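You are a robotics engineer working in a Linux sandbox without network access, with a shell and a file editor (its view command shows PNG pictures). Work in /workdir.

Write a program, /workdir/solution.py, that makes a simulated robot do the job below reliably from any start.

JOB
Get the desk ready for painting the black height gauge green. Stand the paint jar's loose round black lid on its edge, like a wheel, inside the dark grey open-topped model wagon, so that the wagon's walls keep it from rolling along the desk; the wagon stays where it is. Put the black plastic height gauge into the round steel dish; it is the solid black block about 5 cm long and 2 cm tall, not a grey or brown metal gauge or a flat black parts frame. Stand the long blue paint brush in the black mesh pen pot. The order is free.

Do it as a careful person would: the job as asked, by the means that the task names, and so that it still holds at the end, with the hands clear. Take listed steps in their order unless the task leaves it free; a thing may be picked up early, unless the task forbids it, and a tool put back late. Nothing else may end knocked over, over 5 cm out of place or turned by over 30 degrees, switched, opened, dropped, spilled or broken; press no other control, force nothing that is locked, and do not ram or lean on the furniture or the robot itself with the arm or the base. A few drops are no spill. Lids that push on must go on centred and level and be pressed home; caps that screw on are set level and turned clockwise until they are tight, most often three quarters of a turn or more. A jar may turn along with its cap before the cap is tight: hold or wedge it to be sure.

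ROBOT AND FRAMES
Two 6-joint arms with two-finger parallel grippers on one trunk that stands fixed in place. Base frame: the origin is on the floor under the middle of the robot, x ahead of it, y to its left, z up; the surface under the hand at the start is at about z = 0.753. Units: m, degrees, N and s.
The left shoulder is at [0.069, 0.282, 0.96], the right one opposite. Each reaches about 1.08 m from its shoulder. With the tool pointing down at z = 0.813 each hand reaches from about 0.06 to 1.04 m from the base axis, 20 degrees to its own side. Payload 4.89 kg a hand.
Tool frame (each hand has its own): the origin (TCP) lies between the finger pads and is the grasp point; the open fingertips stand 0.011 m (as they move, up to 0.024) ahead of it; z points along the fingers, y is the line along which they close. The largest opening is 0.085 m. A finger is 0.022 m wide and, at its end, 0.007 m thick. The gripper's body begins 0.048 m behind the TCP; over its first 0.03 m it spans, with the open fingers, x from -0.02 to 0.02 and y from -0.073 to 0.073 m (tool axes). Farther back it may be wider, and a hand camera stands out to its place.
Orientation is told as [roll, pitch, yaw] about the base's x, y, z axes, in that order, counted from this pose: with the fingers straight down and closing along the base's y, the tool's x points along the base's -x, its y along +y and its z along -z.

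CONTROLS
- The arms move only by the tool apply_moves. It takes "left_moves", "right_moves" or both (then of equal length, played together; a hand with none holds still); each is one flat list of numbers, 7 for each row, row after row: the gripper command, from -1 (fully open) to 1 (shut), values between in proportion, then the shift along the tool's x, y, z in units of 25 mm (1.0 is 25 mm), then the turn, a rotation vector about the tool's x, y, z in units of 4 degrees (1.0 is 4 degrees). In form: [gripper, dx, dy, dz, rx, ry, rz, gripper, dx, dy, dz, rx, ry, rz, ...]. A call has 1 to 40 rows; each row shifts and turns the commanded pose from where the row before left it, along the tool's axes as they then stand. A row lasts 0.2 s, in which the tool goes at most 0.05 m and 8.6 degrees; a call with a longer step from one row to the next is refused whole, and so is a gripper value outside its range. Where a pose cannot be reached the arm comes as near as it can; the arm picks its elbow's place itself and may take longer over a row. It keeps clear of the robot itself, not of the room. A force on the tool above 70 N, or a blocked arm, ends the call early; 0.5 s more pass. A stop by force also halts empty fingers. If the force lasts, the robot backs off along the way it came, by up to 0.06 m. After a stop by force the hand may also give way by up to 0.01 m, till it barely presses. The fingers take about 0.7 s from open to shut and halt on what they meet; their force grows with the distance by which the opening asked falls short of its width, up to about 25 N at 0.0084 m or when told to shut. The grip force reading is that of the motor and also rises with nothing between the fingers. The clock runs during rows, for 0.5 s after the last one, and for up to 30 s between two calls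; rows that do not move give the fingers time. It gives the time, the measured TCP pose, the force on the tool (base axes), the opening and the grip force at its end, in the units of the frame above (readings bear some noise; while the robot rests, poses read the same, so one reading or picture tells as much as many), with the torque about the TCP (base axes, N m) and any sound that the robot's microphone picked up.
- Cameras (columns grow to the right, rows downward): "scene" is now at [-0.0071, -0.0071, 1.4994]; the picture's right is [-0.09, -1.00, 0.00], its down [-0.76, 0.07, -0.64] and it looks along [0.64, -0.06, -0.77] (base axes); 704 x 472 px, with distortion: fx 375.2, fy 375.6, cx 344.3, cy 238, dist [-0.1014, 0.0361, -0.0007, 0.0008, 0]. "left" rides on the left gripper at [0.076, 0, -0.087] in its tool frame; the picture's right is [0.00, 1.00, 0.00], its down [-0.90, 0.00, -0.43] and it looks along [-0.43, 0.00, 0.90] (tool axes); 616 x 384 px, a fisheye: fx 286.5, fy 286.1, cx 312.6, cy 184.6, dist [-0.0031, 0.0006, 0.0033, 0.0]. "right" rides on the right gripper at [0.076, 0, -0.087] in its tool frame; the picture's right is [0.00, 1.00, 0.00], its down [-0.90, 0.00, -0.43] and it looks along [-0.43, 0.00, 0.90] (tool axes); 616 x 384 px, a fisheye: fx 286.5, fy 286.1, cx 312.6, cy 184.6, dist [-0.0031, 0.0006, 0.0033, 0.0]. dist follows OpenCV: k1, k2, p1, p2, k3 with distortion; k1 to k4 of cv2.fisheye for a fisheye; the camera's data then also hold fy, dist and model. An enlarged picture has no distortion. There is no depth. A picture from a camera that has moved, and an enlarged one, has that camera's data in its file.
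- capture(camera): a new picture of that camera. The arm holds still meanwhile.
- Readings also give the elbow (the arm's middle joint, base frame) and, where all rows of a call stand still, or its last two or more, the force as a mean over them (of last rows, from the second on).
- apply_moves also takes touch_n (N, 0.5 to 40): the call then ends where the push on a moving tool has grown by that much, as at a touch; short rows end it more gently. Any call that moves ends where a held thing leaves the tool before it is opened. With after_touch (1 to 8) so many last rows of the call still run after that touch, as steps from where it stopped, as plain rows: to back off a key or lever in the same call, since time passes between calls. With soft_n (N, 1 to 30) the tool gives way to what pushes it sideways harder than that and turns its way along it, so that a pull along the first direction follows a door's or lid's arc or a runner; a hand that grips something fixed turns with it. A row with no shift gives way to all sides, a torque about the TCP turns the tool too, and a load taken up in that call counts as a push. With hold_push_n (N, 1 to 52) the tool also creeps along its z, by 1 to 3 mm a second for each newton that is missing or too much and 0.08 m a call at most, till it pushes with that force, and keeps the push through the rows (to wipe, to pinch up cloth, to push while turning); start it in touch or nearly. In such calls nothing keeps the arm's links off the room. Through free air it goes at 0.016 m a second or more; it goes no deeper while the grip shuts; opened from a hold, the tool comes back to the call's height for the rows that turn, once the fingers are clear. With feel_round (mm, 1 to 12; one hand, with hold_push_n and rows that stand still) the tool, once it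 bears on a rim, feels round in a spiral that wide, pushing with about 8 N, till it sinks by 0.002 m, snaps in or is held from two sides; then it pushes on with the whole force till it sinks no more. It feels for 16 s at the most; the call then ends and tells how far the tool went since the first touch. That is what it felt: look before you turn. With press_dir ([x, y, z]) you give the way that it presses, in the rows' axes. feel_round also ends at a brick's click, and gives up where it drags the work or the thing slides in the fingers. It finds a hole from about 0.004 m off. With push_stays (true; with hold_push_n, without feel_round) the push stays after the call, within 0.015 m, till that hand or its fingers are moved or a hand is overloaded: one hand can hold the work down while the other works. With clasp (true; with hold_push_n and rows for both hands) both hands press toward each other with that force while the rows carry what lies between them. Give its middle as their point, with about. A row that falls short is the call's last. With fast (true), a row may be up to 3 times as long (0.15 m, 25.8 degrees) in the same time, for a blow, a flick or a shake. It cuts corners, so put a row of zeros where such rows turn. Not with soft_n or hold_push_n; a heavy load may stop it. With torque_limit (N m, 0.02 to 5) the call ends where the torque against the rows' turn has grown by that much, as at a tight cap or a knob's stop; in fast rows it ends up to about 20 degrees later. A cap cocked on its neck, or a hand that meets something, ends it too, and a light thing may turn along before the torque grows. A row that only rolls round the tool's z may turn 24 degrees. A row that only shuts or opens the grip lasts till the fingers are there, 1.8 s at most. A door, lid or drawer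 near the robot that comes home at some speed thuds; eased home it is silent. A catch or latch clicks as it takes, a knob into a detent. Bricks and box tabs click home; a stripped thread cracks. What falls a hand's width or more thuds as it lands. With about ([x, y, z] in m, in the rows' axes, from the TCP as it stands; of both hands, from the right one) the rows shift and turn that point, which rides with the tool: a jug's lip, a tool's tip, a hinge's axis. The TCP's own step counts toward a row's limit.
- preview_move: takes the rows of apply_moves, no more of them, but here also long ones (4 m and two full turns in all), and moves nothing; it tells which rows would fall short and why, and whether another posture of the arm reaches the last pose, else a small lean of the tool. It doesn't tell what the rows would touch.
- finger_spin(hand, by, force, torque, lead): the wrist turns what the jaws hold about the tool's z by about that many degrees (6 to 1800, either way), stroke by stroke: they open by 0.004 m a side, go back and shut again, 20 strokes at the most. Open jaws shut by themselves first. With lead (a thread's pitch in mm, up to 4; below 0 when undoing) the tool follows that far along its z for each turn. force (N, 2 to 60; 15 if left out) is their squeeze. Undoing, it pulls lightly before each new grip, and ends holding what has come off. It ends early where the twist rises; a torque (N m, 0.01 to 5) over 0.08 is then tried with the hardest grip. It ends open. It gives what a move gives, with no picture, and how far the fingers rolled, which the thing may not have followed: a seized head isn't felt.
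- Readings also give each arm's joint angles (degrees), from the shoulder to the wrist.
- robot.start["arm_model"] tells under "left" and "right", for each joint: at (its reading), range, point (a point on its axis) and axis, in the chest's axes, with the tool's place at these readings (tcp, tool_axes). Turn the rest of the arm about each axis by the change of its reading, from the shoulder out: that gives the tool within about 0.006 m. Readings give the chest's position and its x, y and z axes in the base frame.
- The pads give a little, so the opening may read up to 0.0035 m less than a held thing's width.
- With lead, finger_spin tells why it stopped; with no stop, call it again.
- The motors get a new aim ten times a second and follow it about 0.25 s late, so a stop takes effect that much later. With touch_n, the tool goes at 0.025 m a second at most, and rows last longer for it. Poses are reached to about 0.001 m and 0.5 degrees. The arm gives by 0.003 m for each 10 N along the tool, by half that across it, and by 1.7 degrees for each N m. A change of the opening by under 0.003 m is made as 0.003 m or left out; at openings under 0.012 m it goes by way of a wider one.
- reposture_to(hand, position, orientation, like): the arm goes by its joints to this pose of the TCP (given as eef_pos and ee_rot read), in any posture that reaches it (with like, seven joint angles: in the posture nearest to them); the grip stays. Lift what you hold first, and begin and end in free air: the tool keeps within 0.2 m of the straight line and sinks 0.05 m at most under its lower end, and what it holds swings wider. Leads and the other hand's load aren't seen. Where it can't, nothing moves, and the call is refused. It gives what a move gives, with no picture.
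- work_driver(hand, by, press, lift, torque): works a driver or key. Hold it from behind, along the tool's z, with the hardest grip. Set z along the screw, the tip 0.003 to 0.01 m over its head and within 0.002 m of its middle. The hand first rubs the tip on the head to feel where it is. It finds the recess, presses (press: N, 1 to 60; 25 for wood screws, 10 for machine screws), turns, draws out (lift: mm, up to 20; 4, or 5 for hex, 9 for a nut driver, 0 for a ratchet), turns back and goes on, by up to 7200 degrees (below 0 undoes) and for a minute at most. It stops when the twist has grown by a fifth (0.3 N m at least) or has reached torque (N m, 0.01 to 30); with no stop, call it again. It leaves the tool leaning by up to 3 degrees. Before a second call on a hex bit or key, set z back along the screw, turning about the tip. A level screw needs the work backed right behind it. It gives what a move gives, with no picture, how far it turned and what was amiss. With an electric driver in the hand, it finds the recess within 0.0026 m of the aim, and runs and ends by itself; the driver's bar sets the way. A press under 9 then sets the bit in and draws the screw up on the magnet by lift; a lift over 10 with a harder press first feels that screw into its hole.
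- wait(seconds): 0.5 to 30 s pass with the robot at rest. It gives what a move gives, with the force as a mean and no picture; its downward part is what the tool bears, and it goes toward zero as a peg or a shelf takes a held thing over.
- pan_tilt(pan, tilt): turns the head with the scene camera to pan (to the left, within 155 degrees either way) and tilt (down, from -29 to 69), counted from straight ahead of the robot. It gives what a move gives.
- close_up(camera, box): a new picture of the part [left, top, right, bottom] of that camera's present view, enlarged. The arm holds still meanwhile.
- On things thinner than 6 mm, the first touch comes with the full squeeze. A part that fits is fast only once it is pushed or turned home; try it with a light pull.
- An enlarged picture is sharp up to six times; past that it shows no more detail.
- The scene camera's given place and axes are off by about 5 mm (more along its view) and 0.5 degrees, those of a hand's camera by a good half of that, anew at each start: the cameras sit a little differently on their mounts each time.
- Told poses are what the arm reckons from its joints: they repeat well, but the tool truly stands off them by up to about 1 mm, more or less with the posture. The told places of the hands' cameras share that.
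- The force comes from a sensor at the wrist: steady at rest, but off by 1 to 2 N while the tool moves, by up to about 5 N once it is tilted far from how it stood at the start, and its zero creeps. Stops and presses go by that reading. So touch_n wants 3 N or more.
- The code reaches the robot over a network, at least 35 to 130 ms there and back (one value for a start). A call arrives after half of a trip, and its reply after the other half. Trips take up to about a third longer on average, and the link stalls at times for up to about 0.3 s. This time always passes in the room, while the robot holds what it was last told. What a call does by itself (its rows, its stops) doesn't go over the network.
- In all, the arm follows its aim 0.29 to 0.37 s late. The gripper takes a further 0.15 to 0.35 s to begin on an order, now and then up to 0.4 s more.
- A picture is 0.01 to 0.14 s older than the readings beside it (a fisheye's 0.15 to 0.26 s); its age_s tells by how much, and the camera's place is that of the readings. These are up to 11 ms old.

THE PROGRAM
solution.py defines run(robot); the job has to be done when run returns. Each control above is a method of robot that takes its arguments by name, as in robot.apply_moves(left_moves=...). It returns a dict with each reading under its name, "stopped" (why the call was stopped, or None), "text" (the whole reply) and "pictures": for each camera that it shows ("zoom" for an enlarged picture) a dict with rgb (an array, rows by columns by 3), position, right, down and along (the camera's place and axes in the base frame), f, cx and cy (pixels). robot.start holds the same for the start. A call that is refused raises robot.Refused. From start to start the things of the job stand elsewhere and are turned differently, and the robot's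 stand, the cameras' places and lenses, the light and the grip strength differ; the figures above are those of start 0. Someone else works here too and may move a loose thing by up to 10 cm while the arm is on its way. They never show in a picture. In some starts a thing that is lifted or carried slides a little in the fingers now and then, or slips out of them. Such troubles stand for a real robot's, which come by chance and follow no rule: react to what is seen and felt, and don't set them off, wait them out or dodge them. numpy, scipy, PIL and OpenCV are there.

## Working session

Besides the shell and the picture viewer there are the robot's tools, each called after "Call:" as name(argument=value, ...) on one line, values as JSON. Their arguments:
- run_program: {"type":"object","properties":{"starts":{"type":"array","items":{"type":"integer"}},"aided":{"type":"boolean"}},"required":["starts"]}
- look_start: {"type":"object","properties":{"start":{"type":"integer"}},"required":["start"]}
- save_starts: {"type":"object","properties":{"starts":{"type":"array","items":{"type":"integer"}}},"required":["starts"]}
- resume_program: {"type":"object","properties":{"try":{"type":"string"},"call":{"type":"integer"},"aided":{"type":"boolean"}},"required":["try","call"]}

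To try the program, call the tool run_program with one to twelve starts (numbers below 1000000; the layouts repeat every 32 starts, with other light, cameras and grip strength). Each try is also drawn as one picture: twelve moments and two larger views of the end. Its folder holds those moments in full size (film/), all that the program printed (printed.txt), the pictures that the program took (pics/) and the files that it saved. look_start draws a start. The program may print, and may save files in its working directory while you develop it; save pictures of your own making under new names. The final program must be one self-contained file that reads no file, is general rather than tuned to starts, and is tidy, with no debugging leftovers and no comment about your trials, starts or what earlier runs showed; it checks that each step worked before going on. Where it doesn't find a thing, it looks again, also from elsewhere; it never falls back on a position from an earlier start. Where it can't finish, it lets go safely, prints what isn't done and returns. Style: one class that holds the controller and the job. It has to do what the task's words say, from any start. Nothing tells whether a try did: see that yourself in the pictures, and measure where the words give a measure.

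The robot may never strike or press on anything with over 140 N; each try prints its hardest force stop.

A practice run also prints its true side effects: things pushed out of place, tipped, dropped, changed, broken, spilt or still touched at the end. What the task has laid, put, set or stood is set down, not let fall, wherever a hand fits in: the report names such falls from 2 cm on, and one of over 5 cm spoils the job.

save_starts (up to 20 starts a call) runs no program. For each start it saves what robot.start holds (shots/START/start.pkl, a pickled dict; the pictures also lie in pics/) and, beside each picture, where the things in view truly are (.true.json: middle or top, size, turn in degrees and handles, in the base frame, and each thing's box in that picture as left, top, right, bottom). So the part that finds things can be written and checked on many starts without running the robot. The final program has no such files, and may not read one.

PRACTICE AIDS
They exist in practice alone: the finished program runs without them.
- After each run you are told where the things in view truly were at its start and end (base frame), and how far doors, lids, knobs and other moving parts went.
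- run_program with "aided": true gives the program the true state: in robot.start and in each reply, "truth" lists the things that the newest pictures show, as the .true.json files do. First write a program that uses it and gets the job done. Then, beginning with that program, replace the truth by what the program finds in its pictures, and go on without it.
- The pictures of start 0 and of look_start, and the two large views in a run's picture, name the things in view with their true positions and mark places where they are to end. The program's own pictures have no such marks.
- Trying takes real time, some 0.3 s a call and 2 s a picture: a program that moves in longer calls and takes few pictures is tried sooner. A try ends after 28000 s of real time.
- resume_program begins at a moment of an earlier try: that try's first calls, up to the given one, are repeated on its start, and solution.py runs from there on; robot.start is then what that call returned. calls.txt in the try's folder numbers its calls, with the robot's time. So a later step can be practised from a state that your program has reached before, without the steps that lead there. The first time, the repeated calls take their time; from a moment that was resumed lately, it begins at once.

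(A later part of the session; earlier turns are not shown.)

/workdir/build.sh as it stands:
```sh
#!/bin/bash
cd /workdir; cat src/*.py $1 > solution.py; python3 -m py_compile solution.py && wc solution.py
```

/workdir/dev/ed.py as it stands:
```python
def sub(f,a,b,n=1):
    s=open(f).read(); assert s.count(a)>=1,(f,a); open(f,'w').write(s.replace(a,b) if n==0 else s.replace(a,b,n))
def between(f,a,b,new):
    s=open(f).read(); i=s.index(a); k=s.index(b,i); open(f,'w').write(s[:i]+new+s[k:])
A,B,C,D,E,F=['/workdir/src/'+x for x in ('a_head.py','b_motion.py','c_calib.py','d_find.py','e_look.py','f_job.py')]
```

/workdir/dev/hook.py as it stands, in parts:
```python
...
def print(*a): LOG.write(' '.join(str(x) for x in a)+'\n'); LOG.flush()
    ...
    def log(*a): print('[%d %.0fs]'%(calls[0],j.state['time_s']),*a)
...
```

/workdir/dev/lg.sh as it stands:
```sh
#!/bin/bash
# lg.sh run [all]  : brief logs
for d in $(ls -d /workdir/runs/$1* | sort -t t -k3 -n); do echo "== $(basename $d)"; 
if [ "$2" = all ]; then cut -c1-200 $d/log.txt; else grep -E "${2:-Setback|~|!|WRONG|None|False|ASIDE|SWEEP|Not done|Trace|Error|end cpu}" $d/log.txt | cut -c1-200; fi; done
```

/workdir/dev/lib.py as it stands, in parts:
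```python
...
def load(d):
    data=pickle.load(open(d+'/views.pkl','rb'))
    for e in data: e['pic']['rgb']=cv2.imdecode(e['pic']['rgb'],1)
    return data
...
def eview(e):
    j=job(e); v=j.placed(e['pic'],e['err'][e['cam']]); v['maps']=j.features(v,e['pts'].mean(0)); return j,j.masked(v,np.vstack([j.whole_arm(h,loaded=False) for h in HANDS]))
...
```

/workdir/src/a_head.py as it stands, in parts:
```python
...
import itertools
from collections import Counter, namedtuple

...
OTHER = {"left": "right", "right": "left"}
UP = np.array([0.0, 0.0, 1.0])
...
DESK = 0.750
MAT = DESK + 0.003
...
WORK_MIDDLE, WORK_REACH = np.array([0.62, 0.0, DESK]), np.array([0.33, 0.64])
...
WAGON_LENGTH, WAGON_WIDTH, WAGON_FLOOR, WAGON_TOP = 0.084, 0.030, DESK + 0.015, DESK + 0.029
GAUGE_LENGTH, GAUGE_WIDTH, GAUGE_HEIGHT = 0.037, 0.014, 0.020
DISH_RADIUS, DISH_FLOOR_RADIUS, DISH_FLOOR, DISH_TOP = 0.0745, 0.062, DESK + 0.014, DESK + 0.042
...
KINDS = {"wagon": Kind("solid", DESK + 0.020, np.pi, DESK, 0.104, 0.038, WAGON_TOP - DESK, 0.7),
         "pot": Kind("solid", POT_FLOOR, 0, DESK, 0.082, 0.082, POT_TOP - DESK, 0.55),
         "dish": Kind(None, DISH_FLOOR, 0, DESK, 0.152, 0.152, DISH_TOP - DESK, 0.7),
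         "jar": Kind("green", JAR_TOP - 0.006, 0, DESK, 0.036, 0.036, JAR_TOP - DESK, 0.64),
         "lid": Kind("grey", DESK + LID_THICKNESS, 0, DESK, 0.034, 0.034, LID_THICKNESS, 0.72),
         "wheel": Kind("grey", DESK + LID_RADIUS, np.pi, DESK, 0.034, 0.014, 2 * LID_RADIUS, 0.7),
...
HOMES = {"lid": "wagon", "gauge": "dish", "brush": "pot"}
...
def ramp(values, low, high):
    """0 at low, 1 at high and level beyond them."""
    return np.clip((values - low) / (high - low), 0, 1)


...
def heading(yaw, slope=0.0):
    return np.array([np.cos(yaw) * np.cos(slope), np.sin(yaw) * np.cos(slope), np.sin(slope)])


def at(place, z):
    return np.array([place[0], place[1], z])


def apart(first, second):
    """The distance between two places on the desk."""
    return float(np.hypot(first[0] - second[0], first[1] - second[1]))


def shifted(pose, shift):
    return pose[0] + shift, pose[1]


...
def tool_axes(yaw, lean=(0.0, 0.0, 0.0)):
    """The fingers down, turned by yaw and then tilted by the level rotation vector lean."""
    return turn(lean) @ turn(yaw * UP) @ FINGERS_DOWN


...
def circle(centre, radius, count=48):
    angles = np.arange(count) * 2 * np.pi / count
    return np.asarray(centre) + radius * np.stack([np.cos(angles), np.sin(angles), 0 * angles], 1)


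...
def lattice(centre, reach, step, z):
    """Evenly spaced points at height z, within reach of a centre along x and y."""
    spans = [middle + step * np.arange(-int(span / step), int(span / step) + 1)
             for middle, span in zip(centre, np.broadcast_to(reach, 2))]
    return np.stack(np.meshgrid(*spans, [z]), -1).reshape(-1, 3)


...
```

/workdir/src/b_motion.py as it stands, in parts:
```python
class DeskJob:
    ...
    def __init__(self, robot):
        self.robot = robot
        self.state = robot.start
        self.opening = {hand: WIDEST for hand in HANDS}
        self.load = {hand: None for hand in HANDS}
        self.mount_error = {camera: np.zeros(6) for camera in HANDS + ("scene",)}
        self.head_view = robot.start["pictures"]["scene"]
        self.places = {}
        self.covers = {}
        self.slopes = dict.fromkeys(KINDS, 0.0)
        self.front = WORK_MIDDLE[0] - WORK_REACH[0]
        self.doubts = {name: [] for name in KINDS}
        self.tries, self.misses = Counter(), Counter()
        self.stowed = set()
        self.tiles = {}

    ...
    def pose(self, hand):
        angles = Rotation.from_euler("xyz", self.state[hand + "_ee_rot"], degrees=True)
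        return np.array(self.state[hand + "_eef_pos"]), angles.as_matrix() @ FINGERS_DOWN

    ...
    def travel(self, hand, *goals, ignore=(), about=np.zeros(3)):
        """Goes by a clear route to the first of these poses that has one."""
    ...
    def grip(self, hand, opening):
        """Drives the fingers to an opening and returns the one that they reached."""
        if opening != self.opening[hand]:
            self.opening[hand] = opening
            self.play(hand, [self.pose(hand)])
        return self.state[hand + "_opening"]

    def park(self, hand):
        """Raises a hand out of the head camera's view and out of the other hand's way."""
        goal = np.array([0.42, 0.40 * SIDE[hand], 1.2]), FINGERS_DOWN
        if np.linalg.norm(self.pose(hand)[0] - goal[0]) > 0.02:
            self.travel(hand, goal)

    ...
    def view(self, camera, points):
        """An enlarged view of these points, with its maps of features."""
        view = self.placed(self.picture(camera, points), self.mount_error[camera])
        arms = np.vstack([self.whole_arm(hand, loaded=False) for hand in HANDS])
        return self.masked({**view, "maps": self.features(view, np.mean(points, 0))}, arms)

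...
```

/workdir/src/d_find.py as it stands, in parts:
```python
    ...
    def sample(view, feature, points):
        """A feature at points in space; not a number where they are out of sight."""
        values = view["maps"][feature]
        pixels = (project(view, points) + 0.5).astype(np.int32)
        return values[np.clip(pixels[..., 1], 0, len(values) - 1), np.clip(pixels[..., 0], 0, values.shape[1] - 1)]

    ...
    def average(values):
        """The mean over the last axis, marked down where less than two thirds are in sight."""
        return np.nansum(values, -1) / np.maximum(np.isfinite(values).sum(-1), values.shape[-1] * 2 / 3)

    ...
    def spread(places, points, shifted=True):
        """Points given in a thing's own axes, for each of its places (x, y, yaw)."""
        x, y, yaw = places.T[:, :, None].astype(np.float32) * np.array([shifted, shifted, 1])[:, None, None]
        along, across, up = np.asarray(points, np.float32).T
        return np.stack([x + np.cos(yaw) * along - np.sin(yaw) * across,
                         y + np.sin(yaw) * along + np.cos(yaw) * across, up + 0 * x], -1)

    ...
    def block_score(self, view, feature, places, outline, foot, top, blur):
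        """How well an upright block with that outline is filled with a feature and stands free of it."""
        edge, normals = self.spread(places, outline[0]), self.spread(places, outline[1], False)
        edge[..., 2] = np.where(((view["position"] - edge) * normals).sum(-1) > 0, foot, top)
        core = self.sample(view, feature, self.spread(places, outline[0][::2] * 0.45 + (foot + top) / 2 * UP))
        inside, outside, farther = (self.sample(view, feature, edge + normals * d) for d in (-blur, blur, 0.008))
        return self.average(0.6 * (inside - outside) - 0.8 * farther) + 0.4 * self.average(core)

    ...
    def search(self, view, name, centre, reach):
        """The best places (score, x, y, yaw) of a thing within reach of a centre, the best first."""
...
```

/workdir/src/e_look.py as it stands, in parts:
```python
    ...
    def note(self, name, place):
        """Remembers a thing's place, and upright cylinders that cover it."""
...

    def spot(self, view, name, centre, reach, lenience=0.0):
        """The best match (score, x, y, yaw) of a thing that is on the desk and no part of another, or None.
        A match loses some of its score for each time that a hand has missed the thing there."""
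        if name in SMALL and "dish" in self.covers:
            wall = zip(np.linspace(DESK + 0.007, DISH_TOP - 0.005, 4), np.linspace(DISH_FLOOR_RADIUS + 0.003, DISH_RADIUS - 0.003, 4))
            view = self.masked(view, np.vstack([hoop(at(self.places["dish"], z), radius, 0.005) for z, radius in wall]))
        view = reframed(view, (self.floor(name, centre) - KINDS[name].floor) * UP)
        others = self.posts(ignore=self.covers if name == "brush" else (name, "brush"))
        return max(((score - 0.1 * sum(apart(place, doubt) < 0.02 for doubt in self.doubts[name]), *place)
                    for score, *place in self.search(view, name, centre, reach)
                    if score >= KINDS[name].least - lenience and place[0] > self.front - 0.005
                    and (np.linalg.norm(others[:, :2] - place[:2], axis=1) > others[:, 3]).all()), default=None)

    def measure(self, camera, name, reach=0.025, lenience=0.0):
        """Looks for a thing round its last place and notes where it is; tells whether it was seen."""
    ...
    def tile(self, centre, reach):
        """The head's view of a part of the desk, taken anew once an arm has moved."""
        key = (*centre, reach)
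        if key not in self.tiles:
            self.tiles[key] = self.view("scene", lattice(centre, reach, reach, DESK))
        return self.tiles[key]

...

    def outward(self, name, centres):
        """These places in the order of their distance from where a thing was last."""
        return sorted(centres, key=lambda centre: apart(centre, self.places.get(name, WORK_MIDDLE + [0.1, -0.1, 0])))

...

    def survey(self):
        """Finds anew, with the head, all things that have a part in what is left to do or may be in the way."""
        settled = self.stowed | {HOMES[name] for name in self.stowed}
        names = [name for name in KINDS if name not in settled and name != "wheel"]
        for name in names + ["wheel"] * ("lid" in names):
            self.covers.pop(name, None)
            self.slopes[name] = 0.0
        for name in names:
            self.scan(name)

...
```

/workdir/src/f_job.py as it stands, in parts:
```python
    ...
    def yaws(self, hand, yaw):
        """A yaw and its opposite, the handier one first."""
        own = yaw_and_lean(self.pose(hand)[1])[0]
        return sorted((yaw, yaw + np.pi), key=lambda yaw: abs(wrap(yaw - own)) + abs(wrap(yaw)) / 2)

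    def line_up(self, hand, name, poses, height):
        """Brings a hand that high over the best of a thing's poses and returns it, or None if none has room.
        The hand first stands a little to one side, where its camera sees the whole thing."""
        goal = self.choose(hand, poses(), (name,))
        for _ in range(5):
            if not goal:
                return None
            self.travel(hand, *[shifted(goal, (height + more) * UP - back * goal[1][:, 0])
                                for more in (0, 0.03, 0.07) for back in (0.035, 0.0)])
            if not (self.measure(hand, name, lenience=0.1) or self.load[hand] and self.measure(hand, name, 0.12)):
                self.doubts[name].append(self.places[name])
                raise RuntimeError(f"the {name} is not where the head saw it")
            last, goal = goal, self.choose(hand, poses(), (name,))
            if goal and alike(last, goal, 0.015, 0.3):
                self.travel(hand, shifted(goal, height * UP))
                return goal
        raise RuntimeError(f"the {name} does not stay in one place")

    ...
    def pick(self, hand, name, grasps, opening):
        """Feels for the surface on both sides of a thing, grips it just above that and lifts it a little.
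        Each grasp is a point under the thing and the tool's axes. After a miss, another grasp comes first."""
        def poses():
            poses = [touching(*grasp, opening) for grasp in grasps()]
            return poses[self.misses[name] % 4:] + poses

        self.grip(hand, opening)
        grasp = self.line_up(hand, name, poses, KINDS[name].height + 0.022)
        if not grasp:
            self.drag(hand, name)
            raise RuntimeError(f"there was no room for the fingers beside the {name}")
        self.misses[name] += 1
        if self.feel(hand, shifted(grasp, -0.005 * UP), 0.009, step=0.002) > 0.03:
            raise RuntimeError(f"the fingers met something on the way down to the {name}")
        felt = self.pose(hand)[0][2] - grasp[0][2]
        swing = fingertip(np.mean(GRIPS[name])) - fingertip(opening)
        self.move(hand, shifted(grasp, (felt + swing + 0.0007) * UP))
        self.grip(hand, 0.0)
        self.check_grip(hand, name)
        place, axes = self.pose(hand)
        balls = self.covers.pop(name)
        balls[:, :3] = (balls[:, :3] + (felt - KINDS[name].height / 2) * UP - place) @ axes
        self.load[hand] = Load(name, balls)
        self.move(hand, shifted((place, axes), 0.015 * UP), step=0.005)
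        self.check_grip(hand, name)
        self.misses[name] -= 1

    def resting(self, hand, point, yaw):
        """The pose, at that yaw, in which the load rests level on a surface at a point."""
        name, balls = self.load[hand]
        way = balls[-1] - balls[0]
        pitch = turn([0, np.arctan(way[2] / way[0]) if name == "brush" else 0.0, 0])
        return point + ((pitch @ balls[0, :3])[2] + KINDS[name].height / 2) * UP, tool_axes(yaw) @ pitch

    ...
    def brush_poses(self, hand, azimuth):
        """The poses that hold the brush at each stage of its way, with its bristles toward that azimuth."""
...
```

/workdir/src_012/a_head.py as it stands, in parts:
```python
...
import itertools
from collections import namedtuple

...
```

```bash
cd /workdir/dev; cat > t_g4.py <<'E'
from lib import *
V=pickle.load(open('gviews.pkl','rb'))
for e in V:
    if e['run']=='012_start9' and e['call']==132 or e['run']=='010_start15' and e['kind']=='sweep' and apart(e['pts'].mean(0),(0.78,0.4))<0.12:
        e['pic']['rgb']=cv2.imdecode(e['pic']['rgb'],1); j,v=eview(e)
        for m in j.search(v,'gauge',(0.78,0.41),0.04)[:2]:
            p=np.array([m[1:]])
            print(e['run'],np.round(m,3),[j.sample(v,'warm',j.spread(p,circle((MAT+0.015)*UP,r,4))).round(2) for r in (0.026,0.03,0.034)])
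E
python3 t_g4.py
```

```text
010_start15 [0.715 0.758 0.417 1.931] [array([[0.34, 0.33, 0.29,  nan]], dtype=float32), array([[0.33, 0.43, 0.29,  nan]], dtype=float32), array([[0.31, 0.59, 0.29,  nan]], dtype=float32)]
010_start15 [0.697 0.773 0.406 2.853] [array([[0.11, 0.38, 0.33,  nan]], dtype=float32), array([[0.37, 0.31, 0.41,  nan]], dtype=float32), array([[0.66, 0.27, 0.37,  nan]], dtype=float32)]
012_start9 [0.792 0.782 0.418 2.898] [array([[0.16, 0.38, 0.47, 0.37]], dtype=float32), array([[0.17, 0.35, 0.46, 0.37]], dtype=float32), array([[0.69, 0.35, 0.45, 0.38]], dtype=float32)]
012_start9 [0.76  0.783 0.417 2.839] [array([[0.17, 0.38, 0.45, 0.37]], dtype=float32), array([[0.17, 0.36, 0.39, 0.37]], dtype=float32), array([[0.38, 0.36, 0.4 , 0.37]], dtype=float32)]
```

```bash
cd /workdir && python3 - <<'E'
exec(open('/workdir/dev/ed.py').read())
between(D,'''        """The gauge is black, unlike''',"    def jar_score",'''        """The gauge is black, unlike the metal ones. It is a block by itself, unlike the heaps of parts
        and unlike the grip of a tool, which goes on in a gaudy colour."""
        outline = self.outline(GAUGE_LENGTH, GAUGE_WIDTH)
        block = self.block_score(view, "solid", places, outline, MAT + 0.002, MAT + 0.017, max(blur, 0.003))
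        black = self.sample(view, "black", self.spread(places, lattice((0, 0), (0.015, 0.006), 0.003, MAT + 0.01)))
        ring = self.spread(places, circle((MAT + 0.006) * UP, 0.042, 40) * [1, 0.8, 1])
        around = 0.8 * self.sample(view, "solid", ring) + 2 * ramp(self.sample(view, "warm", ring), 0.52, 0.62)
        return 0.7 * block + 0.3 * self.average(black) - self.average(around)

''')
E
cd dev; python3 t_g3.py
```

```text
tile head true 70 [0.49 0.61 0.89 0.95 0.98]
tile head FALSE 353 [0.5  0.51 0.57 0.66 0.96]
sweep hand true 2 [0.82 0.83 0.86 0.89 0.9 ]
sweep hand FALSE 27 [0.5  0.51 0.53 0.6  0.69]
meas head true 47 [0.7  0.78 0.92 0.96 0.97]
meas head FALSE 8 [0.5  0.5  0.57 0.67 0.68]
meas hand true 41 [0.48 0.85 0.92 0.95 0.97]
```

View /workdir/view/s.png

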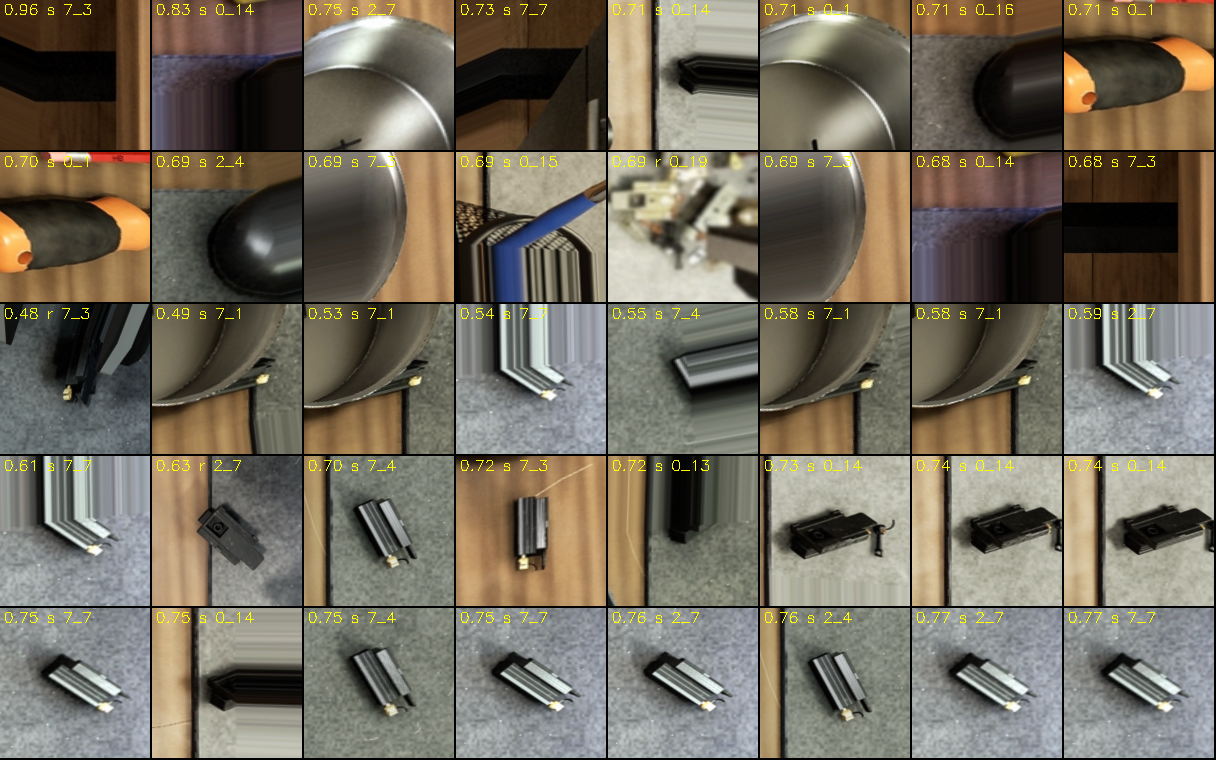

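```bash
cd /workdir && python3 - <<'E'
exec(open('/workdir/dev/ed.py').read())
between(E,"    def outward(","    def survey(",'''    def hunt(self, name, centres, look, camera):
        """Looks round one centre after another, from where a thing was last outward, until a match is sure.
        Notes the best match that holds up in a closer view from camera(place), and tells whether one did."""
        matches = []
        for centre in sorted(centres, key=lambda centre: apart(centre, self.places.get(name, WORK_MIDDLE + [0.1, -0.1, 0]))):
            matches += filter(None, [look(centre)])
            if matches and matches[-1][0] > 0.85:
                break
        for _, *place in sorted(matches, reverse=True):
            self.note(name, place)
            if self.measure(camera(place), name):
                return True
        self.covers.pop(name, None)
        return False

    def scan(self, name):
        """Searches the desk with the head, part by part; tells whether the thing was seen."""
        def look(centre):
            low = np.maximum(centre[:2] - reach, WORK_MIDDLE[:2] - WORK_REACH)
            high = np.minimum(centre[:2] + reach, WORK_MIDDLE[:2] + WORK_REACH)
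            return self.spot(self.tile(centre, reach), name, (low + high) / 2, (high - low) / 2)

        reach, step, ahead = (0.17, 0.25, 0.125) if name in ("gauge", "wheel") else (0.3, 0.36, 0.0)
        return self.hunt(name, lattice(WORK_MIDDLE + [ahead, 0, 0], WORK_REACH - 0.05, step, DESK), look, lambda _: "scene")

    def look_down(self, place, height):
        """Brings the nearer hand over a place, with the other one out of its way, and returns it."""
        hand = "left" if place[1] > 0 else "right"
        self.park(OTHER[hand])
        self.travel(hand, *[(at(place, DESK + height + more) - 0.02 * heading(yaw), tool_axes(yaw))
                            for more in (0, 0.06, 0.12, 0.18) for yaw in (0, -1.2, 1.2)])
        return hand

    def sweep(self, name):
        """Searches the desk with the hand cameras; tells whether the thing was seen."""
        def look(centre):
            return self.spot(self.view(self.look_down(centre, 0.22), circle(at(centre, DESK), 0.24)), name, centre, 0.16)

        centres = [(self.front + x, y) for x in (0.11, 0.34) for y in np.linspace(-0.46, 0.46, 5)]
        return self.hunt(name, centres, look, lambda place: self.look_down(place, 0.22))

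''')
sub(E,"score - 0.1 * sum(apart(place, doubt) < 0.02 for doubt in self.doubts[name])","score - 0.1 * self.missed(name, place)")
sub(E,"    def spot(",'''    def missed(self, name, place):
        """How often a hand has failed to see or to grip a thing at a place."""
        return sum(apart(place, miss) < 0.02 for miss in self.misses[name])

    def spot(''')
sub(B,"        self.doubts = {name: [] for name in KINDS}\n        self.tries, self.misses = Counter(), Counter()\n","        self.misses = {name: [] for name in KINDS}\n        self.tries = dict.fromkeys(HOMES, 0)\n")
sub(A,"from collections import Counter, namedtuple","from collections import namedtuple")
sub(F,"self.doubts[name].append(","self.misses[name].append(")
sub(F,"poses[self.misses[name] % 4:] + poses","poses[self.missed(name, self.places[name]) % 4:] + poses")
sub(F,"        self.misses[name] += 1\n","        self.misses[name].append(self.places[name])\n")
sub(F,"        self.misses[name] -= 1\n","        self.misses[name].pop()\n")
E
cat > dev/x_worst.py <<'E'

WORST=('wheel','gauge','brush')
def extra(j,log,wrapm,T):
    rng=np.random.default_rng(); done=set(); put=j.put_in; az=j.brush_azimuth
    def drop(hand,pose):
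        j.travel(hand,*[shifted(pose,z*UP) for z in (0,0.01,0.03,0.06)]); name=j.load[hand].name; done.add(name)
        j.grip(hand,j.state[hand+'_opening']+0.02); j.state=j.robot.wait(seconds=1.0); j.grip(hand,0.0)
        log('DROP',name,np.round(j.pose(hand)[0],3)); raise RuntimeError('forced drop')
    def put_in(hand,home,seats,depth,early):
        name=j.load[hand].name
        if name in WORST and name not in done:
            p=j.places[home]
            if name=='wheel': drop(hand,j.resting(hand,at(p,WAGON_TOP+0.012)+heading(p[2])*rng.uniform(-.03,.03)+heading(p[2]+np.pi/2)*rng.choice([-1,1])*rng.uniform(0.008,0.02),j.yaws(hand,p[2]+rng.uniform(-.5,.5))[0]))
            else: drop(hand,j.resting(hand,at(p,DISH_TOP+0.012)+heading(rng.uniform(-0.5,2.5))*rng.uniform(0.078,0.095),rng.uniform(-1.5,1.5)))
        put(hand,home,seats,depth,early)
    def azim(hand):
        a=az(hand)
        if 'brush' in WORST and 'brush' not in done:
            b=a+rng.uniform(-.6,.6); lv=j.brush_poses(hand,b)[0]
            drop(hand,shifted(lv,0.055*UP-rng.choice([0.06,0.08,0.10])*heading(b)))
        return a
    j.put_in=put_in; j.brush_azimuth=azim
E
./build.sh "dev/hook.py dev/x_worst.py"
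```

```text
 1405  8859 77846 solution.py
```

Call:
run_program(starts=[32,35,36,39,41,44], aided=true)

```text
start 32: the program ran to its end; ended at 532 s after 436 calls; force stops 0; side effects: none; picture: runs/013_start32/film.png
truly, at the start (base frame, m): green paint lid middle [0.382, 0.0, 0.755], turned -90.0 degrees; open wagon floor top [0.597, 0.081, 0.765], turned -3.0 degrees; black height gauge middle [0.72, -0.07, 0.763], turned 57.0 degrees; dish top [0.504, -0.324, 0.764], turned -31.0 degrees; art brush middle [0.475, 0.19, 0.755], turned -165.0 degrees; pen pot middle [0.517, 0.343, 0.799], turned -153.0 degrees; sprue offcut middle [0.502, -0.309, 0.765], turned -11.0 degrees; steel parts dish middle [0.504, -0.324, 0.771], turned -31.0 degrees; sprue offcut middle [0.505, -0.339, 0.765], turned 4.0 degrees; tweezers middle [0.703, 0.234, 0.757], turned -58.0 degrees; tweezers leg middle [0.705, 0.239, 0.757], turned to -0.0 degrees (shut 0.0, open 5.0); green paint jar middle [0.402, -0.089, 0.77], turned -147.0 degrees; open wagon middle [0.597, 0.081, 0.767], turned -3.0 degrees; desk lamp head middle [0.966, 0.179, 1.17], turned to -0.0 degrees (shut -25.0, open 50.0); cross screwdriver middle [0.82, 0.41, 0.765], turned -4.0 degrees; scratched height gauge middle [0.745, 0.019, 0.759], turned 180.0 degrees
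truly, at the end (base frame, m): green paint lid middle [0.616, 0.119, 0.755], turned -76.0 degrees; open wagon floor top [0.597, 0.081, 0.765], turned -3.0 degrees; black height gauge middle [0.474, -0.319, 0.774], turned -105.0 degrees; dish top [0.504, -0.324, 0.764], turned -31.0 degrees; art brush middle [0.536, 0.32, 0.847], turned -42.0 degrees; pen pot middle [0.517, 0.343, 0.799], turned -153.0 degrees; tweezers middle [0.703, 0.234, 0.757], turned -58.0 degrees; tweezers leg middle [0.705, 0.239, 0.757], turned to -0.0 degrees (shut 0.0, open 5.0); open wagon middle [0.597, 0.081, 0.767], turned -3.0 degrees; small screwdriver middle [0.74, 0.555, 0.754], turned 28.0 degrees; rubber stamp middle [0.585, 0.64, 0.788], turned -90.0 degrees; cross screwdriver middle [0.82, 0.41, 0.765], turned -4.0 degrees; pencil middle [0.86, 0.375, 0.754], turned 1.0 degrees; ink pad middle [0.474, 0.745, 0.757], turned -90.0 degrees; blister pack middle [0.843, 0.119, 0.756], turned -96.0 degrees; ink pad lid middle [0.546, 0.745, 0.753], turned to 178.0 degrees (shut 0.0, open 178.0)
truly, parts that move: tweezers leg turns from 0 (shut) to 5 (open) degrees: -0 at the start, -0 to -0 on the way, -0 at the end; desk lamp head turns from -25 (shut) to 50 (open) degrees: -0 at the start, -0 to -0 on the way, -0 at the end; keyboard fn key slides from 0 (shut) to 4 (open) mm: -0 at the start, -0 to -0 on the way, -0 at the end; keyboard menu key slides from 0 (shut) to 4 (open) mm: -0 at the start, -0 to -0 on the way, -0 at the end; keyboard second alt key slides from 0 (shut) to 4 (open) mm: -0 at the start, -0 to -0 on the way, -0 at the end; keyboard second ctrl key slides from 0 (shut) to 4 (open) mm: -0 at the start, -0 to -0 on the way, -0 at the end; keyboard back arrow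 key slides from 0 (shut) to 4 (open) mm: -0 at the start, -0 to -0 on the way, -0 at the end; keyboard down arrow key slides from 0 (shut) to 4 (open) mm: -0 at the start, -0 to -0 on the way, -0 at the end

start 35: the program ran to its end; ended at 516 s after 399 calls; force stops 0; side effects: none; picture: runs/013_start35/film.png
truly, at the start (base frame, m): green paint lid middle [0.382, 0.0, 0.755], turned -90.0 degrees; open wagon floor top [0.497, 0.074, 0.765], turned 23.0 degrees; black height gauge middle [0.662, -0.202, 0.763], turned 107.0 degrees; dish top [0.485, -0.323, 0.764], turned -55.0 degrees; art brush middle [0.441, 0.188, 0.755], turned -25.0 degrees; pen pot middle [0.599, 0.448, 0.799], turned -29.0 degrees; green paint jar middle [0.555, -0.136, 0.77], turned 136.0 degrees; steel parts dish middle [0.485, -0.323, 0.771], turned -55.0 degrees; open wagon middle [0.497, 0.074, 0.767], turned 23.0 degrees; tweezers middle [0.703, 0.234, 0.757], turned -58.0 degrees; tweezers leg middle [0.705, 0.239, 0.757], turned to -0.0 degrees (shut 0.0, open 5.0); desk lamp head middle [0.966, 0.179, 1.17], turned to -0.0 degrees (shut -25.0, open 50.0)
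truly, at the end (base frame, m): green paint lid middle [0.479, 0.069, 0.778], turned -52.0 degrees; open wagon floor top [0.497, 0.074, 0.765], turned 23.0 degrees; black height gauge middle [0.455, -0.316, 0.773], turned 75.0 degrees; dish top [0.485, -0.323, 0.764], turned -55.0 degrees; art brush middle [0.625, 0.432, 0.847], turned -35.0 degrees; pen pot middle [0.599, 0.448, 0.799], turned -29.0 degrees; rubber stamp middle [0.585, 0.64, 0.788], turned -90.0 degrees; small screwdriver middle [0.74, 0.555, 0.754], turned 28.0 degrees; cross screwdriver middle [0.82, 0.41, 0.765], turned -4.0 degrees; tweezers middle [0.703, 0.234, 0.757], turned -58.0 degrees; tweezers leg middle [0.705, 0.239, 0.757], turned to -0.0 degrees (shut 0.0, open 5.0); ink pad lid middle [0.546, 0.745, 0.753], turned to 178.0 degrees (shut 0.0, open 178.0); pencil middle [0.86, 0.375, 0.754], turned 1.0 degrees; ink pad middle [0.474, 0.745, 0.757], turned -90.0 degrees; scale tare button middle [0.674, 0.81, 0.769], slid to -0.0 (shut 0.0, open 0.002); rust pigment pan middle [0.95, 0.56, 0.755], turned -90.0 degrees
truly, parts that move: tweezers leg turns from 0 (shut) to 5 (open) degrees: -0 at the start, -0 to -0 on the way, -0 at the end; desk lamp head turns from -25 (shut) to 50 (open) degrees: -0 at the start, -0 to -0 on the way, -0 at the end; keyboard back arrow key slides from 0 (shut) to 4 (open) mm: -0 at the start, -0 to -0 on the way, -0 at the end; keyboard down arrow key slides from 0 (shut) to 4 (open) mm: -0 at the start, -0 to -0 on the way, -0 at the end; keyboard second ctrl key slides from 0 (shut) to 4 (open) mm: -0 at the start, -0 to -0 on the way, -0 at the end; keyboard forward arrow key slides from 0 (shut) to 4 (open) mm: -0 at the start, -0 to -0 on the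 way, -0 at the end; keyboard menu key slides from 0 (shut) to 4 (open) mm: -0 at the start, -0 to -0 on the way, -0 at the end; speed knob turns from 0 (shut) to 270 (open) degrees: 0 at the start, 0 to 0 on the way, 0 at the end

start 36: the program ran to its end; ended at 615 s after 653 calls; force stops 0; side effects: black height gauge was let fall 5 cm into its place; picture: runs/013_start36/film.png
truly, at the start (base frame, m): green paint lid middle [0.332, -0.05, 0.755], turned -90.0 degrees; open wagon floor top [0.462, -0.093, 0.765], turned -60.0 degrees; black height gauge middle [0.615, -0.205, 0.763], turned 61.0 degrees; dish top [0.503, -0.529, 0.764], turned -14.0 degrees; art brush middle [0.354, 0.354, 0.755], turned -72.0 degrees; pen pot middle [0.562, 0.433, 0.799], turned -13.0 degrees; tweezers middle [0.653, 0.184, 0.757], turned -58.0 degrees; tweezers leg middle [0.655, 0.189, 0.757], turned to -0.0 degrees (shut 0.0, open 5.0); cross screwdriver middle [0.77, 0.36, 0.765], turned -4.0 degrees; desk lamp head middle [0.916, 0.129, 1.17], turned to -0.0 degrees (shut -25.0, open 50.0); pencil middle [0.81, 0.325, 0.754], turned 1.0 degrees; small screwdriver middle [0.69, 0.505, 0.754], turned 28.0 degrees; blister pack middle [0.793, 0.069, 0.756], turned -96.0 degrees; rubber stamp middle [0.535, 0.59, 0.788], turned -90.0 degrees; green paint jar middle [0.564, -0.03, 0.77], turned 126.0 degrees
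truly, at the end (base frame, m): green paint lid middle [0.468, -0.103, 0.781], turned 99.0 degrees; open wagon floor top [0.462, -0.093, 0.765], turned -60.0 degrees; black height gauge middle [0.627, -0.555, 0.767], turned -82.0 degrees; dish top [0.503, -0.529, 0.764], turned -14.0 degrees; art brush middle [0.638, 0.399, 0.83], turned -22.0 degrees; pen pot middle [0.562, 0.433, 0.799], turned -13.0 degrees
truly, parts that move: tweezers leg turns from 0 (shut) to 5 (open) degrees: -0 at the start, -0 to -0 on the way, -0 at the end; desk lamp head turns from -25 (shut) to 50 (open) degrees: -0 at the start, -0 to -0 on the way, -0 at the end; speed knob turns from 0 (shut) to 270 (open) degrees: 0 at the start, 0 to 0 on the way, 0 at the end; direction slider slides from 0 (shut) to 18 (open) mm: 18 at the start, 18 to 18 on the way, 18 at the end; throttle power key slides from 0 (shut) to 2 (open) mm: -0 at the start, -0 to -0 on the way, -0 at the end; keyboard forward arrow key slides from 0 (shut) to 4 (open) mm: -0 at the start, -0 to -0 on the way, -0 at the end; keyboard down arrow key slides from 0 (shut) to 4 (open) mm: -0 at the start, -0 to -0 on the way, -0 at the end; keyboard up arrow key slides from 0 (shut) to 4 (open) mm: -0 at the start, -0 to -0 on the way, -0 at the end

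start 39: the program ran to its end; ended at 475 s after 412 calls; force stops 0; side effects: none; picture: runs/013_start39/film.png
truly, at the start (base frame, m): green paint lid middle [0.432, 0.05, 0.755], turned -90.0 degrees; open wagon floor top [0.613, 0.12, 0.765], turned -172.0 degrees; black height gauge middle [0.774, -0.186, 0.763], turned 34.0 degrees; dish top [0.499, -0.392, 0.764], turned -55.0 degrees; art brush middle [0.512, 0.13, 0.755], turned -86.0 degrees; pen pot middle [0.625, 0.413, 0.799], turned -25.0 degrees; green paint jar middle [0.468, -0.143, 0.77], turned -43.0 degrees; steel parts dish middle [0.499, -0.392, 0.771], turned -55.0 degrees; sprue offcut middle [0.494, -0.406, 0.765], turned -20.0 degrees; open wagon middle [0.613, 0.12, 0.767], turned -172.0 degrees; model shunter middle [0.76, -0.485, 0.794], turned -90.0 degrees; tweezers middle [0.753, 0.284, 0.757], turned -58.0 degrees; tweezers leg middle [0.755, 0.289, 0.757], turned to -0.0 degrees (shut 0.0, open 5.0)
truly, at the end (base frame, m): green paint lid middle [0.638, 0.121, 0.778], turned 84.0 degrees; open wagon floor top [0.613, 0.12, 0.765], turned -172.0 degrees; black height gauge middle [0.468, -0.391, 0.769], turned -105.0 degrees; dish top [0.499, -0.392, 0.764], turned -55.0 degrees; art brush middle [0.648, 0.395, 0.847], turned -42.0 degrees; pen pot middle [0.624, 0.413, 0.799], turned -26.0 degrees; tweezers middle [0.754, 0.284, 0.757], turned -57.0 degrees; tweezers leg middle [0.756, 0.289, 0.757], turned to -0.0 degrees (shut 0.0, open 5.0); small screwdriver middle [0.79, 0.605, 0.754], turned 28.0 degrees; cross screwdriver middle [0.87, 0.46, 0.765], turned -4.0 degrees; rubber stamp middle [0.635, 0.69, 0.788], turned -90.0 degrees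; pencil middle [0.91, 0.425, 0.754], turned 1.0 degrees; open wagon middle [0.613, 0.12, 0.767], turned -172.0 degrees; ink pad lid middle [0.596, 0.795, 0.753], turned to 178.0 degrees (shut 0.0, open 178.0); ink pad middle [0.524, 0.795, 0.757], turned -90.0 degrees; blister pack middle [0.893, 0.168, 0.756], turned -96.0 degrees
truly, parts that move: tweezers leg turns from 0 (shut) to 5 (open) degrees: -0 at the start, -0 to -0 on the way, -0 at the end; ink pad lid turns from 0 (shut) to 178 (open) degrees: 178 at the start, 178 to 178 on the way, 178 at the end; keyboard forward arrow key slides from 0 (shut) to 4 (open) mm: -0 at the start, -0 to -0 on the way, -0 at the end; keyboard down arrow key slides from 0 (shut) to 4 (open) mm: -0 at the start, -0 to -0 on the way, -0 at the end; keyboard back arrow key slides from 0 (shut) to 4 (open) mm: -0 at the start, -0 to -0 on the way, -0 at the end; keyboard second ctrl key slides from 0 (shut) to 4 (open) mm: -0 at the start, -0 to -0 on the way, -0 at the end; keyboard up arrow key slides from 0 (shut) to 4 (open) mm: -0 at the start, -0 to -0 on the way, -0 at the end; keyboard menu key slides from 0 (shut) to 4 (open) mm: -0 at the start, -0 to -0 on the way, -0 at the end

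start 41: the program ran to its end; ended at 347 s after 270 calls; force stops 0; side effects: none; picture: runs/013_start41/film.png
truly, at the start (base frame, m): green paint lid middle [0.382, 0.0, 0.755], turned -90.0 degrees; open wagon floor top [0.489, 0.135, 0.765], turned -56.0 degrees; black height gauge middle [0.741, -0.146, 0.763], turned -27.0 degrees; dish top [0.499, -0.442, 0.764], turned 145.0 degrees; art brush middle [0.444, 0.378, 0.755], turned 4.0 degrees; pen pot middle [0.617, 0.422, 0.799], turned 83.0 degrees; tweezers middle [0.703, 0.234, 0.757], turned -58.0 degrees; tweezers leg middle [0.705, 0.239, 0.757], turned to -0.0 degrees (shut 0.0, open 5.0); green paint jar middle [0.602, -0.091, 0.77], turned 60.0 degrees; open wagon middle [0.489, 0.135, 0.767], turned -56.0 degrees; small screwdriver middle [0.74, 0.555, 0.754], turned 28.0 degrees; rubber stamp middle [0.585, 0.64, 0.788], turned -90.0 degrees; cross screwdriver middle [0.82, 0.41, 0.765], turned -4.0 degrees; steel parts dish middle [0.499, -0.442, 0.771], turned 145.0 degrees
truly, at the end (base frame, m): green paint lid middle [0.478, 0.147, 0.778], turned -27.0 degrees; open wagon floor top [0.489, 0.135, 0.765], turned -56.0 degrees; black height gauge middle [0.528, -0.453, 0.769], turned -90.0 degrees; dish top [0.499, -0.442, 0.764], turned 145.0 degrees; art brush middle [0.641, 0.404, 0.847], turned -42.0 degrees; pen pot middle [0.617, 0.422, 0.799], turned 83.0 degrees; steel parts dish middle [0.499, -0.442, 0.771], turned 145.0 degrees
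truly, parts that move: tweezers leg turns from 0 (shut) to 5 (open) degrees: -0 at the start, -0 to -0 on the way, -0 at the end; keyboard fn key slides from 0 (shut) to 4 (open) mm: -0 at the start, -0 to -0 on the way, -0 at the end; keyboard menu key slides from 0 (shut) to 4 (open) mm: -0 at the start, -0 to -0 on the way, -0 at the end; keyboard second alt key slides from 0 (shut) to 4 (open) mm: -0 at the start, -0 to -0 on the way, -0 at the end; keyboard second ctrl key slides from 0 (shut) to 4 (open) mm: -0 at the start, -0 to -0 on the way, -0 at the end; keyboard back arrow key slides from 0 (shut) to 4 (open) mm: -0 at the start, -0 to -0 on the way, -0 at the end; speed knob turns from 0 (shut) to 270 (open) degrees: 0 at the start, 0 to 0 on the way, 0 at the end; direction slider slides from 0 (shut) to 18 (open) mm: 18 at the start, 18 to 18 on the way, 18 at the end

start 44: the program ran to its end; ended at 468 s after 332 calls; force stops 0; side effects: none; picture: runs/013_start44/film.png
truly, at the start (base frame, m): green paint lid middle [0.432, 0.05, 0.755], turned -90.0 degrees; open wagon floor top [0.458, 0.16, 0.765], turned -143.0 degrees; black height gauge middle [0.731, -0.013, 0.763], turned -136.0 degrees; dish top [0.535, -0.454, 0.764], turned -161.0 degrees; art brush middle [0.482, 0.466, 0.755], turned -152.0 degrees; pen pot middle [0.61, 0.39, 0.799], turned -109.0 degrees; green paint jar middle [0.613, -0.218, 0.77], turned 41.0 degrees; open wagon middle [0.458, 0.16, 0.767], turned -143.0 degrees
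truly, at the end (base frame, m): green paint lid middle [0.503, 0.145, 0.755], turned 133.0 degrees; open wagon floor top [0.458, 0.16, 0.765], turned -143.0 degrees; black height gauge middle [0.546, -0.426, 0.773], turned -15.0 degrees; dish top [0.535, -0.454, 0.764], turned -161.0 degrees; art brush middle [0.63, 0.367, 0.847], turned -41.0 degrees; pen pot middle [0.61, 0.39, 0.799], turned -109.0 degrees
truly, parts that move: keyboard fn key slides from 0 (shut) to 4 (open) mm: -0 at the start, -0 to -0 on the way, -0 at the end; tweezers leg turns from 0 (shut) to 5 (open) degrees: -0 at the start, -0 to -0 on the way, -0 at the end; speed knob turns from 0 (shut) to 270 (open) degrees: 0 at the start, 0 to 0 on the way, 0 at the end; direction slider slides from 0 (shut) to 18 (open) mm: 18 at the start, 18 to 18 on the way, 18 at the end; throttle power key slides from 0 (shut) to 2 (open) mm: -0 at the start, -0 to -0 on the way, -0 at the end; keyboard forward arrow key slides from 0 (shut) to 4 (open) mm: -0 at the start, -0 to -0 on the way, -0 at the end; keyboard down arrow key slides from 0 (shut) to 4 (open) mm: -0 at the start, -0 to -0 on the way, -0 at the end; keyboard back arrow key slides from 0 (shut) to 4 (open) mm: -0 at the start, -0 to -0 on the way, -0 at the end
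```

```bash
cd /workdir; cat > dev/br.sh <<'E'
#!/bin/bash
# br.sh RUN : very brief log, repeated lines folded
/workdir/dev/lg.sh $1 "DROP|DRAG|SLOPE|Setback|!|WRONG|ASIDE|SWEEP|Not done|Trace|Error|line [0-9]|~ truth|see .* wheel [0-9]|check .* True|end cpu" | grep -v "forced drop" | sed -E 's/Setback: //; s/ [0-9]+s\]/]/; s/stopped in row [0-9]+ \(.{4,5} hand\): //; s/; the comma.*\[\[/ [[/' | grep -v "hand stopped: the held" | cut -c1-${2:-140} | awk '{k=$0; gsub(/[-+0-9.]+/,"",k); if ($0 ~ /^==/) delete seen; if (seen[k]++<2) print}'
E
chmod +x dev/br.sh; dev/br.sh 013
```

```text
== 013_start32
[73] DROP wheel [0.608 0.098 0.833]
[112] SWEEP lid
[156] SWEEP wheel
the lid is not to be seen.
[227] DROP gauge [ 0.584 -0.348  0.83 ]
[274] check gauge scene True
   ! stopped 295 azim>drop>travel the held thing left the tool [[0.5529, 0.2481, 0.8997]] t 364.1
[317] SLOPE 0 [0.591 0.224 4.111] [0.593, 0.224, 0.755] -125.0
[334] DROP brush [0.56  0.243 0.885]
[356] SLOPE 0 [0.524 0.215 5.589] [0.525, 0.216, 0.755] -39.0
the left hand fell short of its pose.
the left hand has no clear way.
the left hand has no clear way.
Not done: the brush is not in the pot.
Not done: the lid is not in the wagon.
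[436] end cpu 55 [([0.616, 0.119, 0.755], 0), ([0.474, -0.319, 0.774], 0), ([0.536, 0.32, 0.847], 60)]
== 013_start35
[9] see scene pot 0.86 (0.607 0.459 0) err +7.5 +11.5 +0 WRONG
[74] DROP wheel [0.48  0.053 0.834]
[113] SWEEP lid
[157] SWEEP wheel
[186] see left wheel 0.71 (0.469 0.174 154) err -9.6 +105.4 +26 WRONG
the lid is not to be seen.
   ~ truth 219 pick>line_up>travel black height gauge [0.662, -0.202, 0.763] -> [0.701, -0.286, 0.763] 107.0 0
the gauge is not where the head saw it.
[254] DROP gauge [ 0.531 -0.262  0.83 ]
[299] check gauge scene True
[323] DROP brush [0.723 0.378 0.884]
[335] see scene brush 0.75 (0.738 0.438 119) err +31.9 +61.4 +142 WRONG
[345] SLOPE -24 [0.706 0.374 5.856] [0.706, 0.377, 0.803] -23.0
the left hand has no clear way.
the left hand has no clear way.
Not done: the lid is not in the wagon.
Not done: the brush is not in the pot.
[399] end cpu 58 [([0.479, 0.069, 0.778], 32), ([0.455, -0.316, 0.773], 57), ([0.625, 0.432, 0.847], 58)]
== 013_start36
[9] see scene pot 1.01 (0.555 0.422 0) err -7.3 -11.2 +0 WRONG
[87] DROP wheel [ 0.479 -0.101  0.833]
[117] check lid scene True
[138] DROP gauge [ 0.595 -0.559  0.829]
[169] see scene gauge 0.66 (0.733 0.362 168) err +105.9 +917.0 +70 WRONG
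[177] DRAG right gauge
there was no room for the fingers beside the gauge.
[207] see scene gauge 0.66 (0.733 0.362 169) err +105.6 +917.4 +71 WRONG
[215] DRAG right gauge
there was no room for the fingers beside the gauge.
[380] DROP brush [0.656 0.392 0.885]
[392] see scene brush 0.80 (0.706 0.452 303) err +68.0 +52.9 -35 WRONG
[412] check brush left True
[415] check lid scene True
[425] check brush left True
Not done: the gauge is not in the dish.
[653] end cpu 158 [([0.468, -0.103, 0.781], 90), ([0.627, -0.555, 0.767], 123), ([0.638, 0.399, 0.83], 28)]
== 013_start39
[90] DROP wheel [0.643 0.134 0.834]
[143] SWEEP lid
[185] SWEEP wheel
the lid is not to be seen.
[268] DROP gauge [ 0.544 -0.326  0.829]
[312] check gauge scene True
[336] DROP brush [0.71  0.325 0.885]
[348] see scene brush 0.88 (0.761 0.386 270) err +58.6 +45.9 -38 WRONG
[358] SLOPE -28 [0.702 0.339 5.375] [0.702, 0.34, 0.811] -52.0
the left hand has no clear way.
the left hand has no clear way.
Not done: the brush is not in the pot.
Not done: the lid is not in the wagon.
[412] end cpu 62 [([0.638, 0.121, 0.778], 148), ([0.468, -0.391, 0.769], 123), ([0.648, 0.395, 0.847], 54)]
== 013_start41
[76] DROP wheel [0.497 0.147 0.834]
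[92] check lid scene True
[113] DROP gauge [ 0.55  -0.364  0.828]
[170] see scene gauge 0.75 (0.521 -0.442 111) err -7.4 +11.0 +21 WRONG
[170] check gauge scene True
   ~ truth 179 pick>line_up>travel art brush [0.444, 0.378, 0.755] -> [0.506, 0.339, 0.755] -2.0 0
the brush is not where the head saw it.
[201] SLOPE 0 [0.508 0.338 6.251] [0.506, 0.339, 0.755] -2.0
[218] DROP brush [0.734 0.388 0.885]
[229] see scene brush 0.71 (0.776 0.427 127) err +40.0 +48.5 +139 WRONG
[239] SLOPE -28 [0.738 0.379 6.051] [0.736, 0.379, 0.804] -12.0
[267] check brush scene True
[268] check lid scene True
[269] see scene gauge 0.75 (0.520 -0.442 111) err -7.6 +11.0 +21 WRONG
[269] check gauge scene True
[270] check brush scene True
[270] end cpu 40 [([0.478, 0.147, 0.778], 148), ([0.528, -0.453, 0.769], 123), ([0.641, 0.404, 0.847], 53)]
== 013_start44
[73] DROP wheel [0.478 0.158 0.833]
[90] check lid scene True
[111] DROP gauge [ 0.564 -0.377  0.829]
[155] check gauge scene True
[178] DROP brush [0.709 0.285 0.886]
[189] see scene brush 0.92 (0.754 0.326 277) err +51.7 +24.4 -32 WRONG
[199] SLOPE -24 [0.702 0.302 5.398] [0.702, 0.302, 0.805] -51.0
[203] see left brush 0.81 (0.687 0.320 130) err -15.4 +17.6 -179 WRONG
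[209] see left brush 0.82 (0.688 0.318 129) err -13.8 +15.9 -180 WRONG
the brush does not stay in one place.
[224] see scene brush 0.92 (0.753 0.326 277) err +51.1 +24.2 -32 WRONG
[234] SLOPE -24 [0.703 0.301 5.382] [0.702, 0.302, 0.805] -51.0
the brush does not stay in one place.
[268] SLOPE -24 [0.702 0.3   5.395] [0.702, 0.302, 0.805] -51.0
[329] check brush scene True
[330] check lid scene True
[331] check gauge scene True
[332] check brush scene True
[332] end cpu 67 [([0.503, 0.145, 0.755], 180), ([0.546, -0.426, 0.773], 57), ([0.63, 0.367, 0.847], 55)]
```

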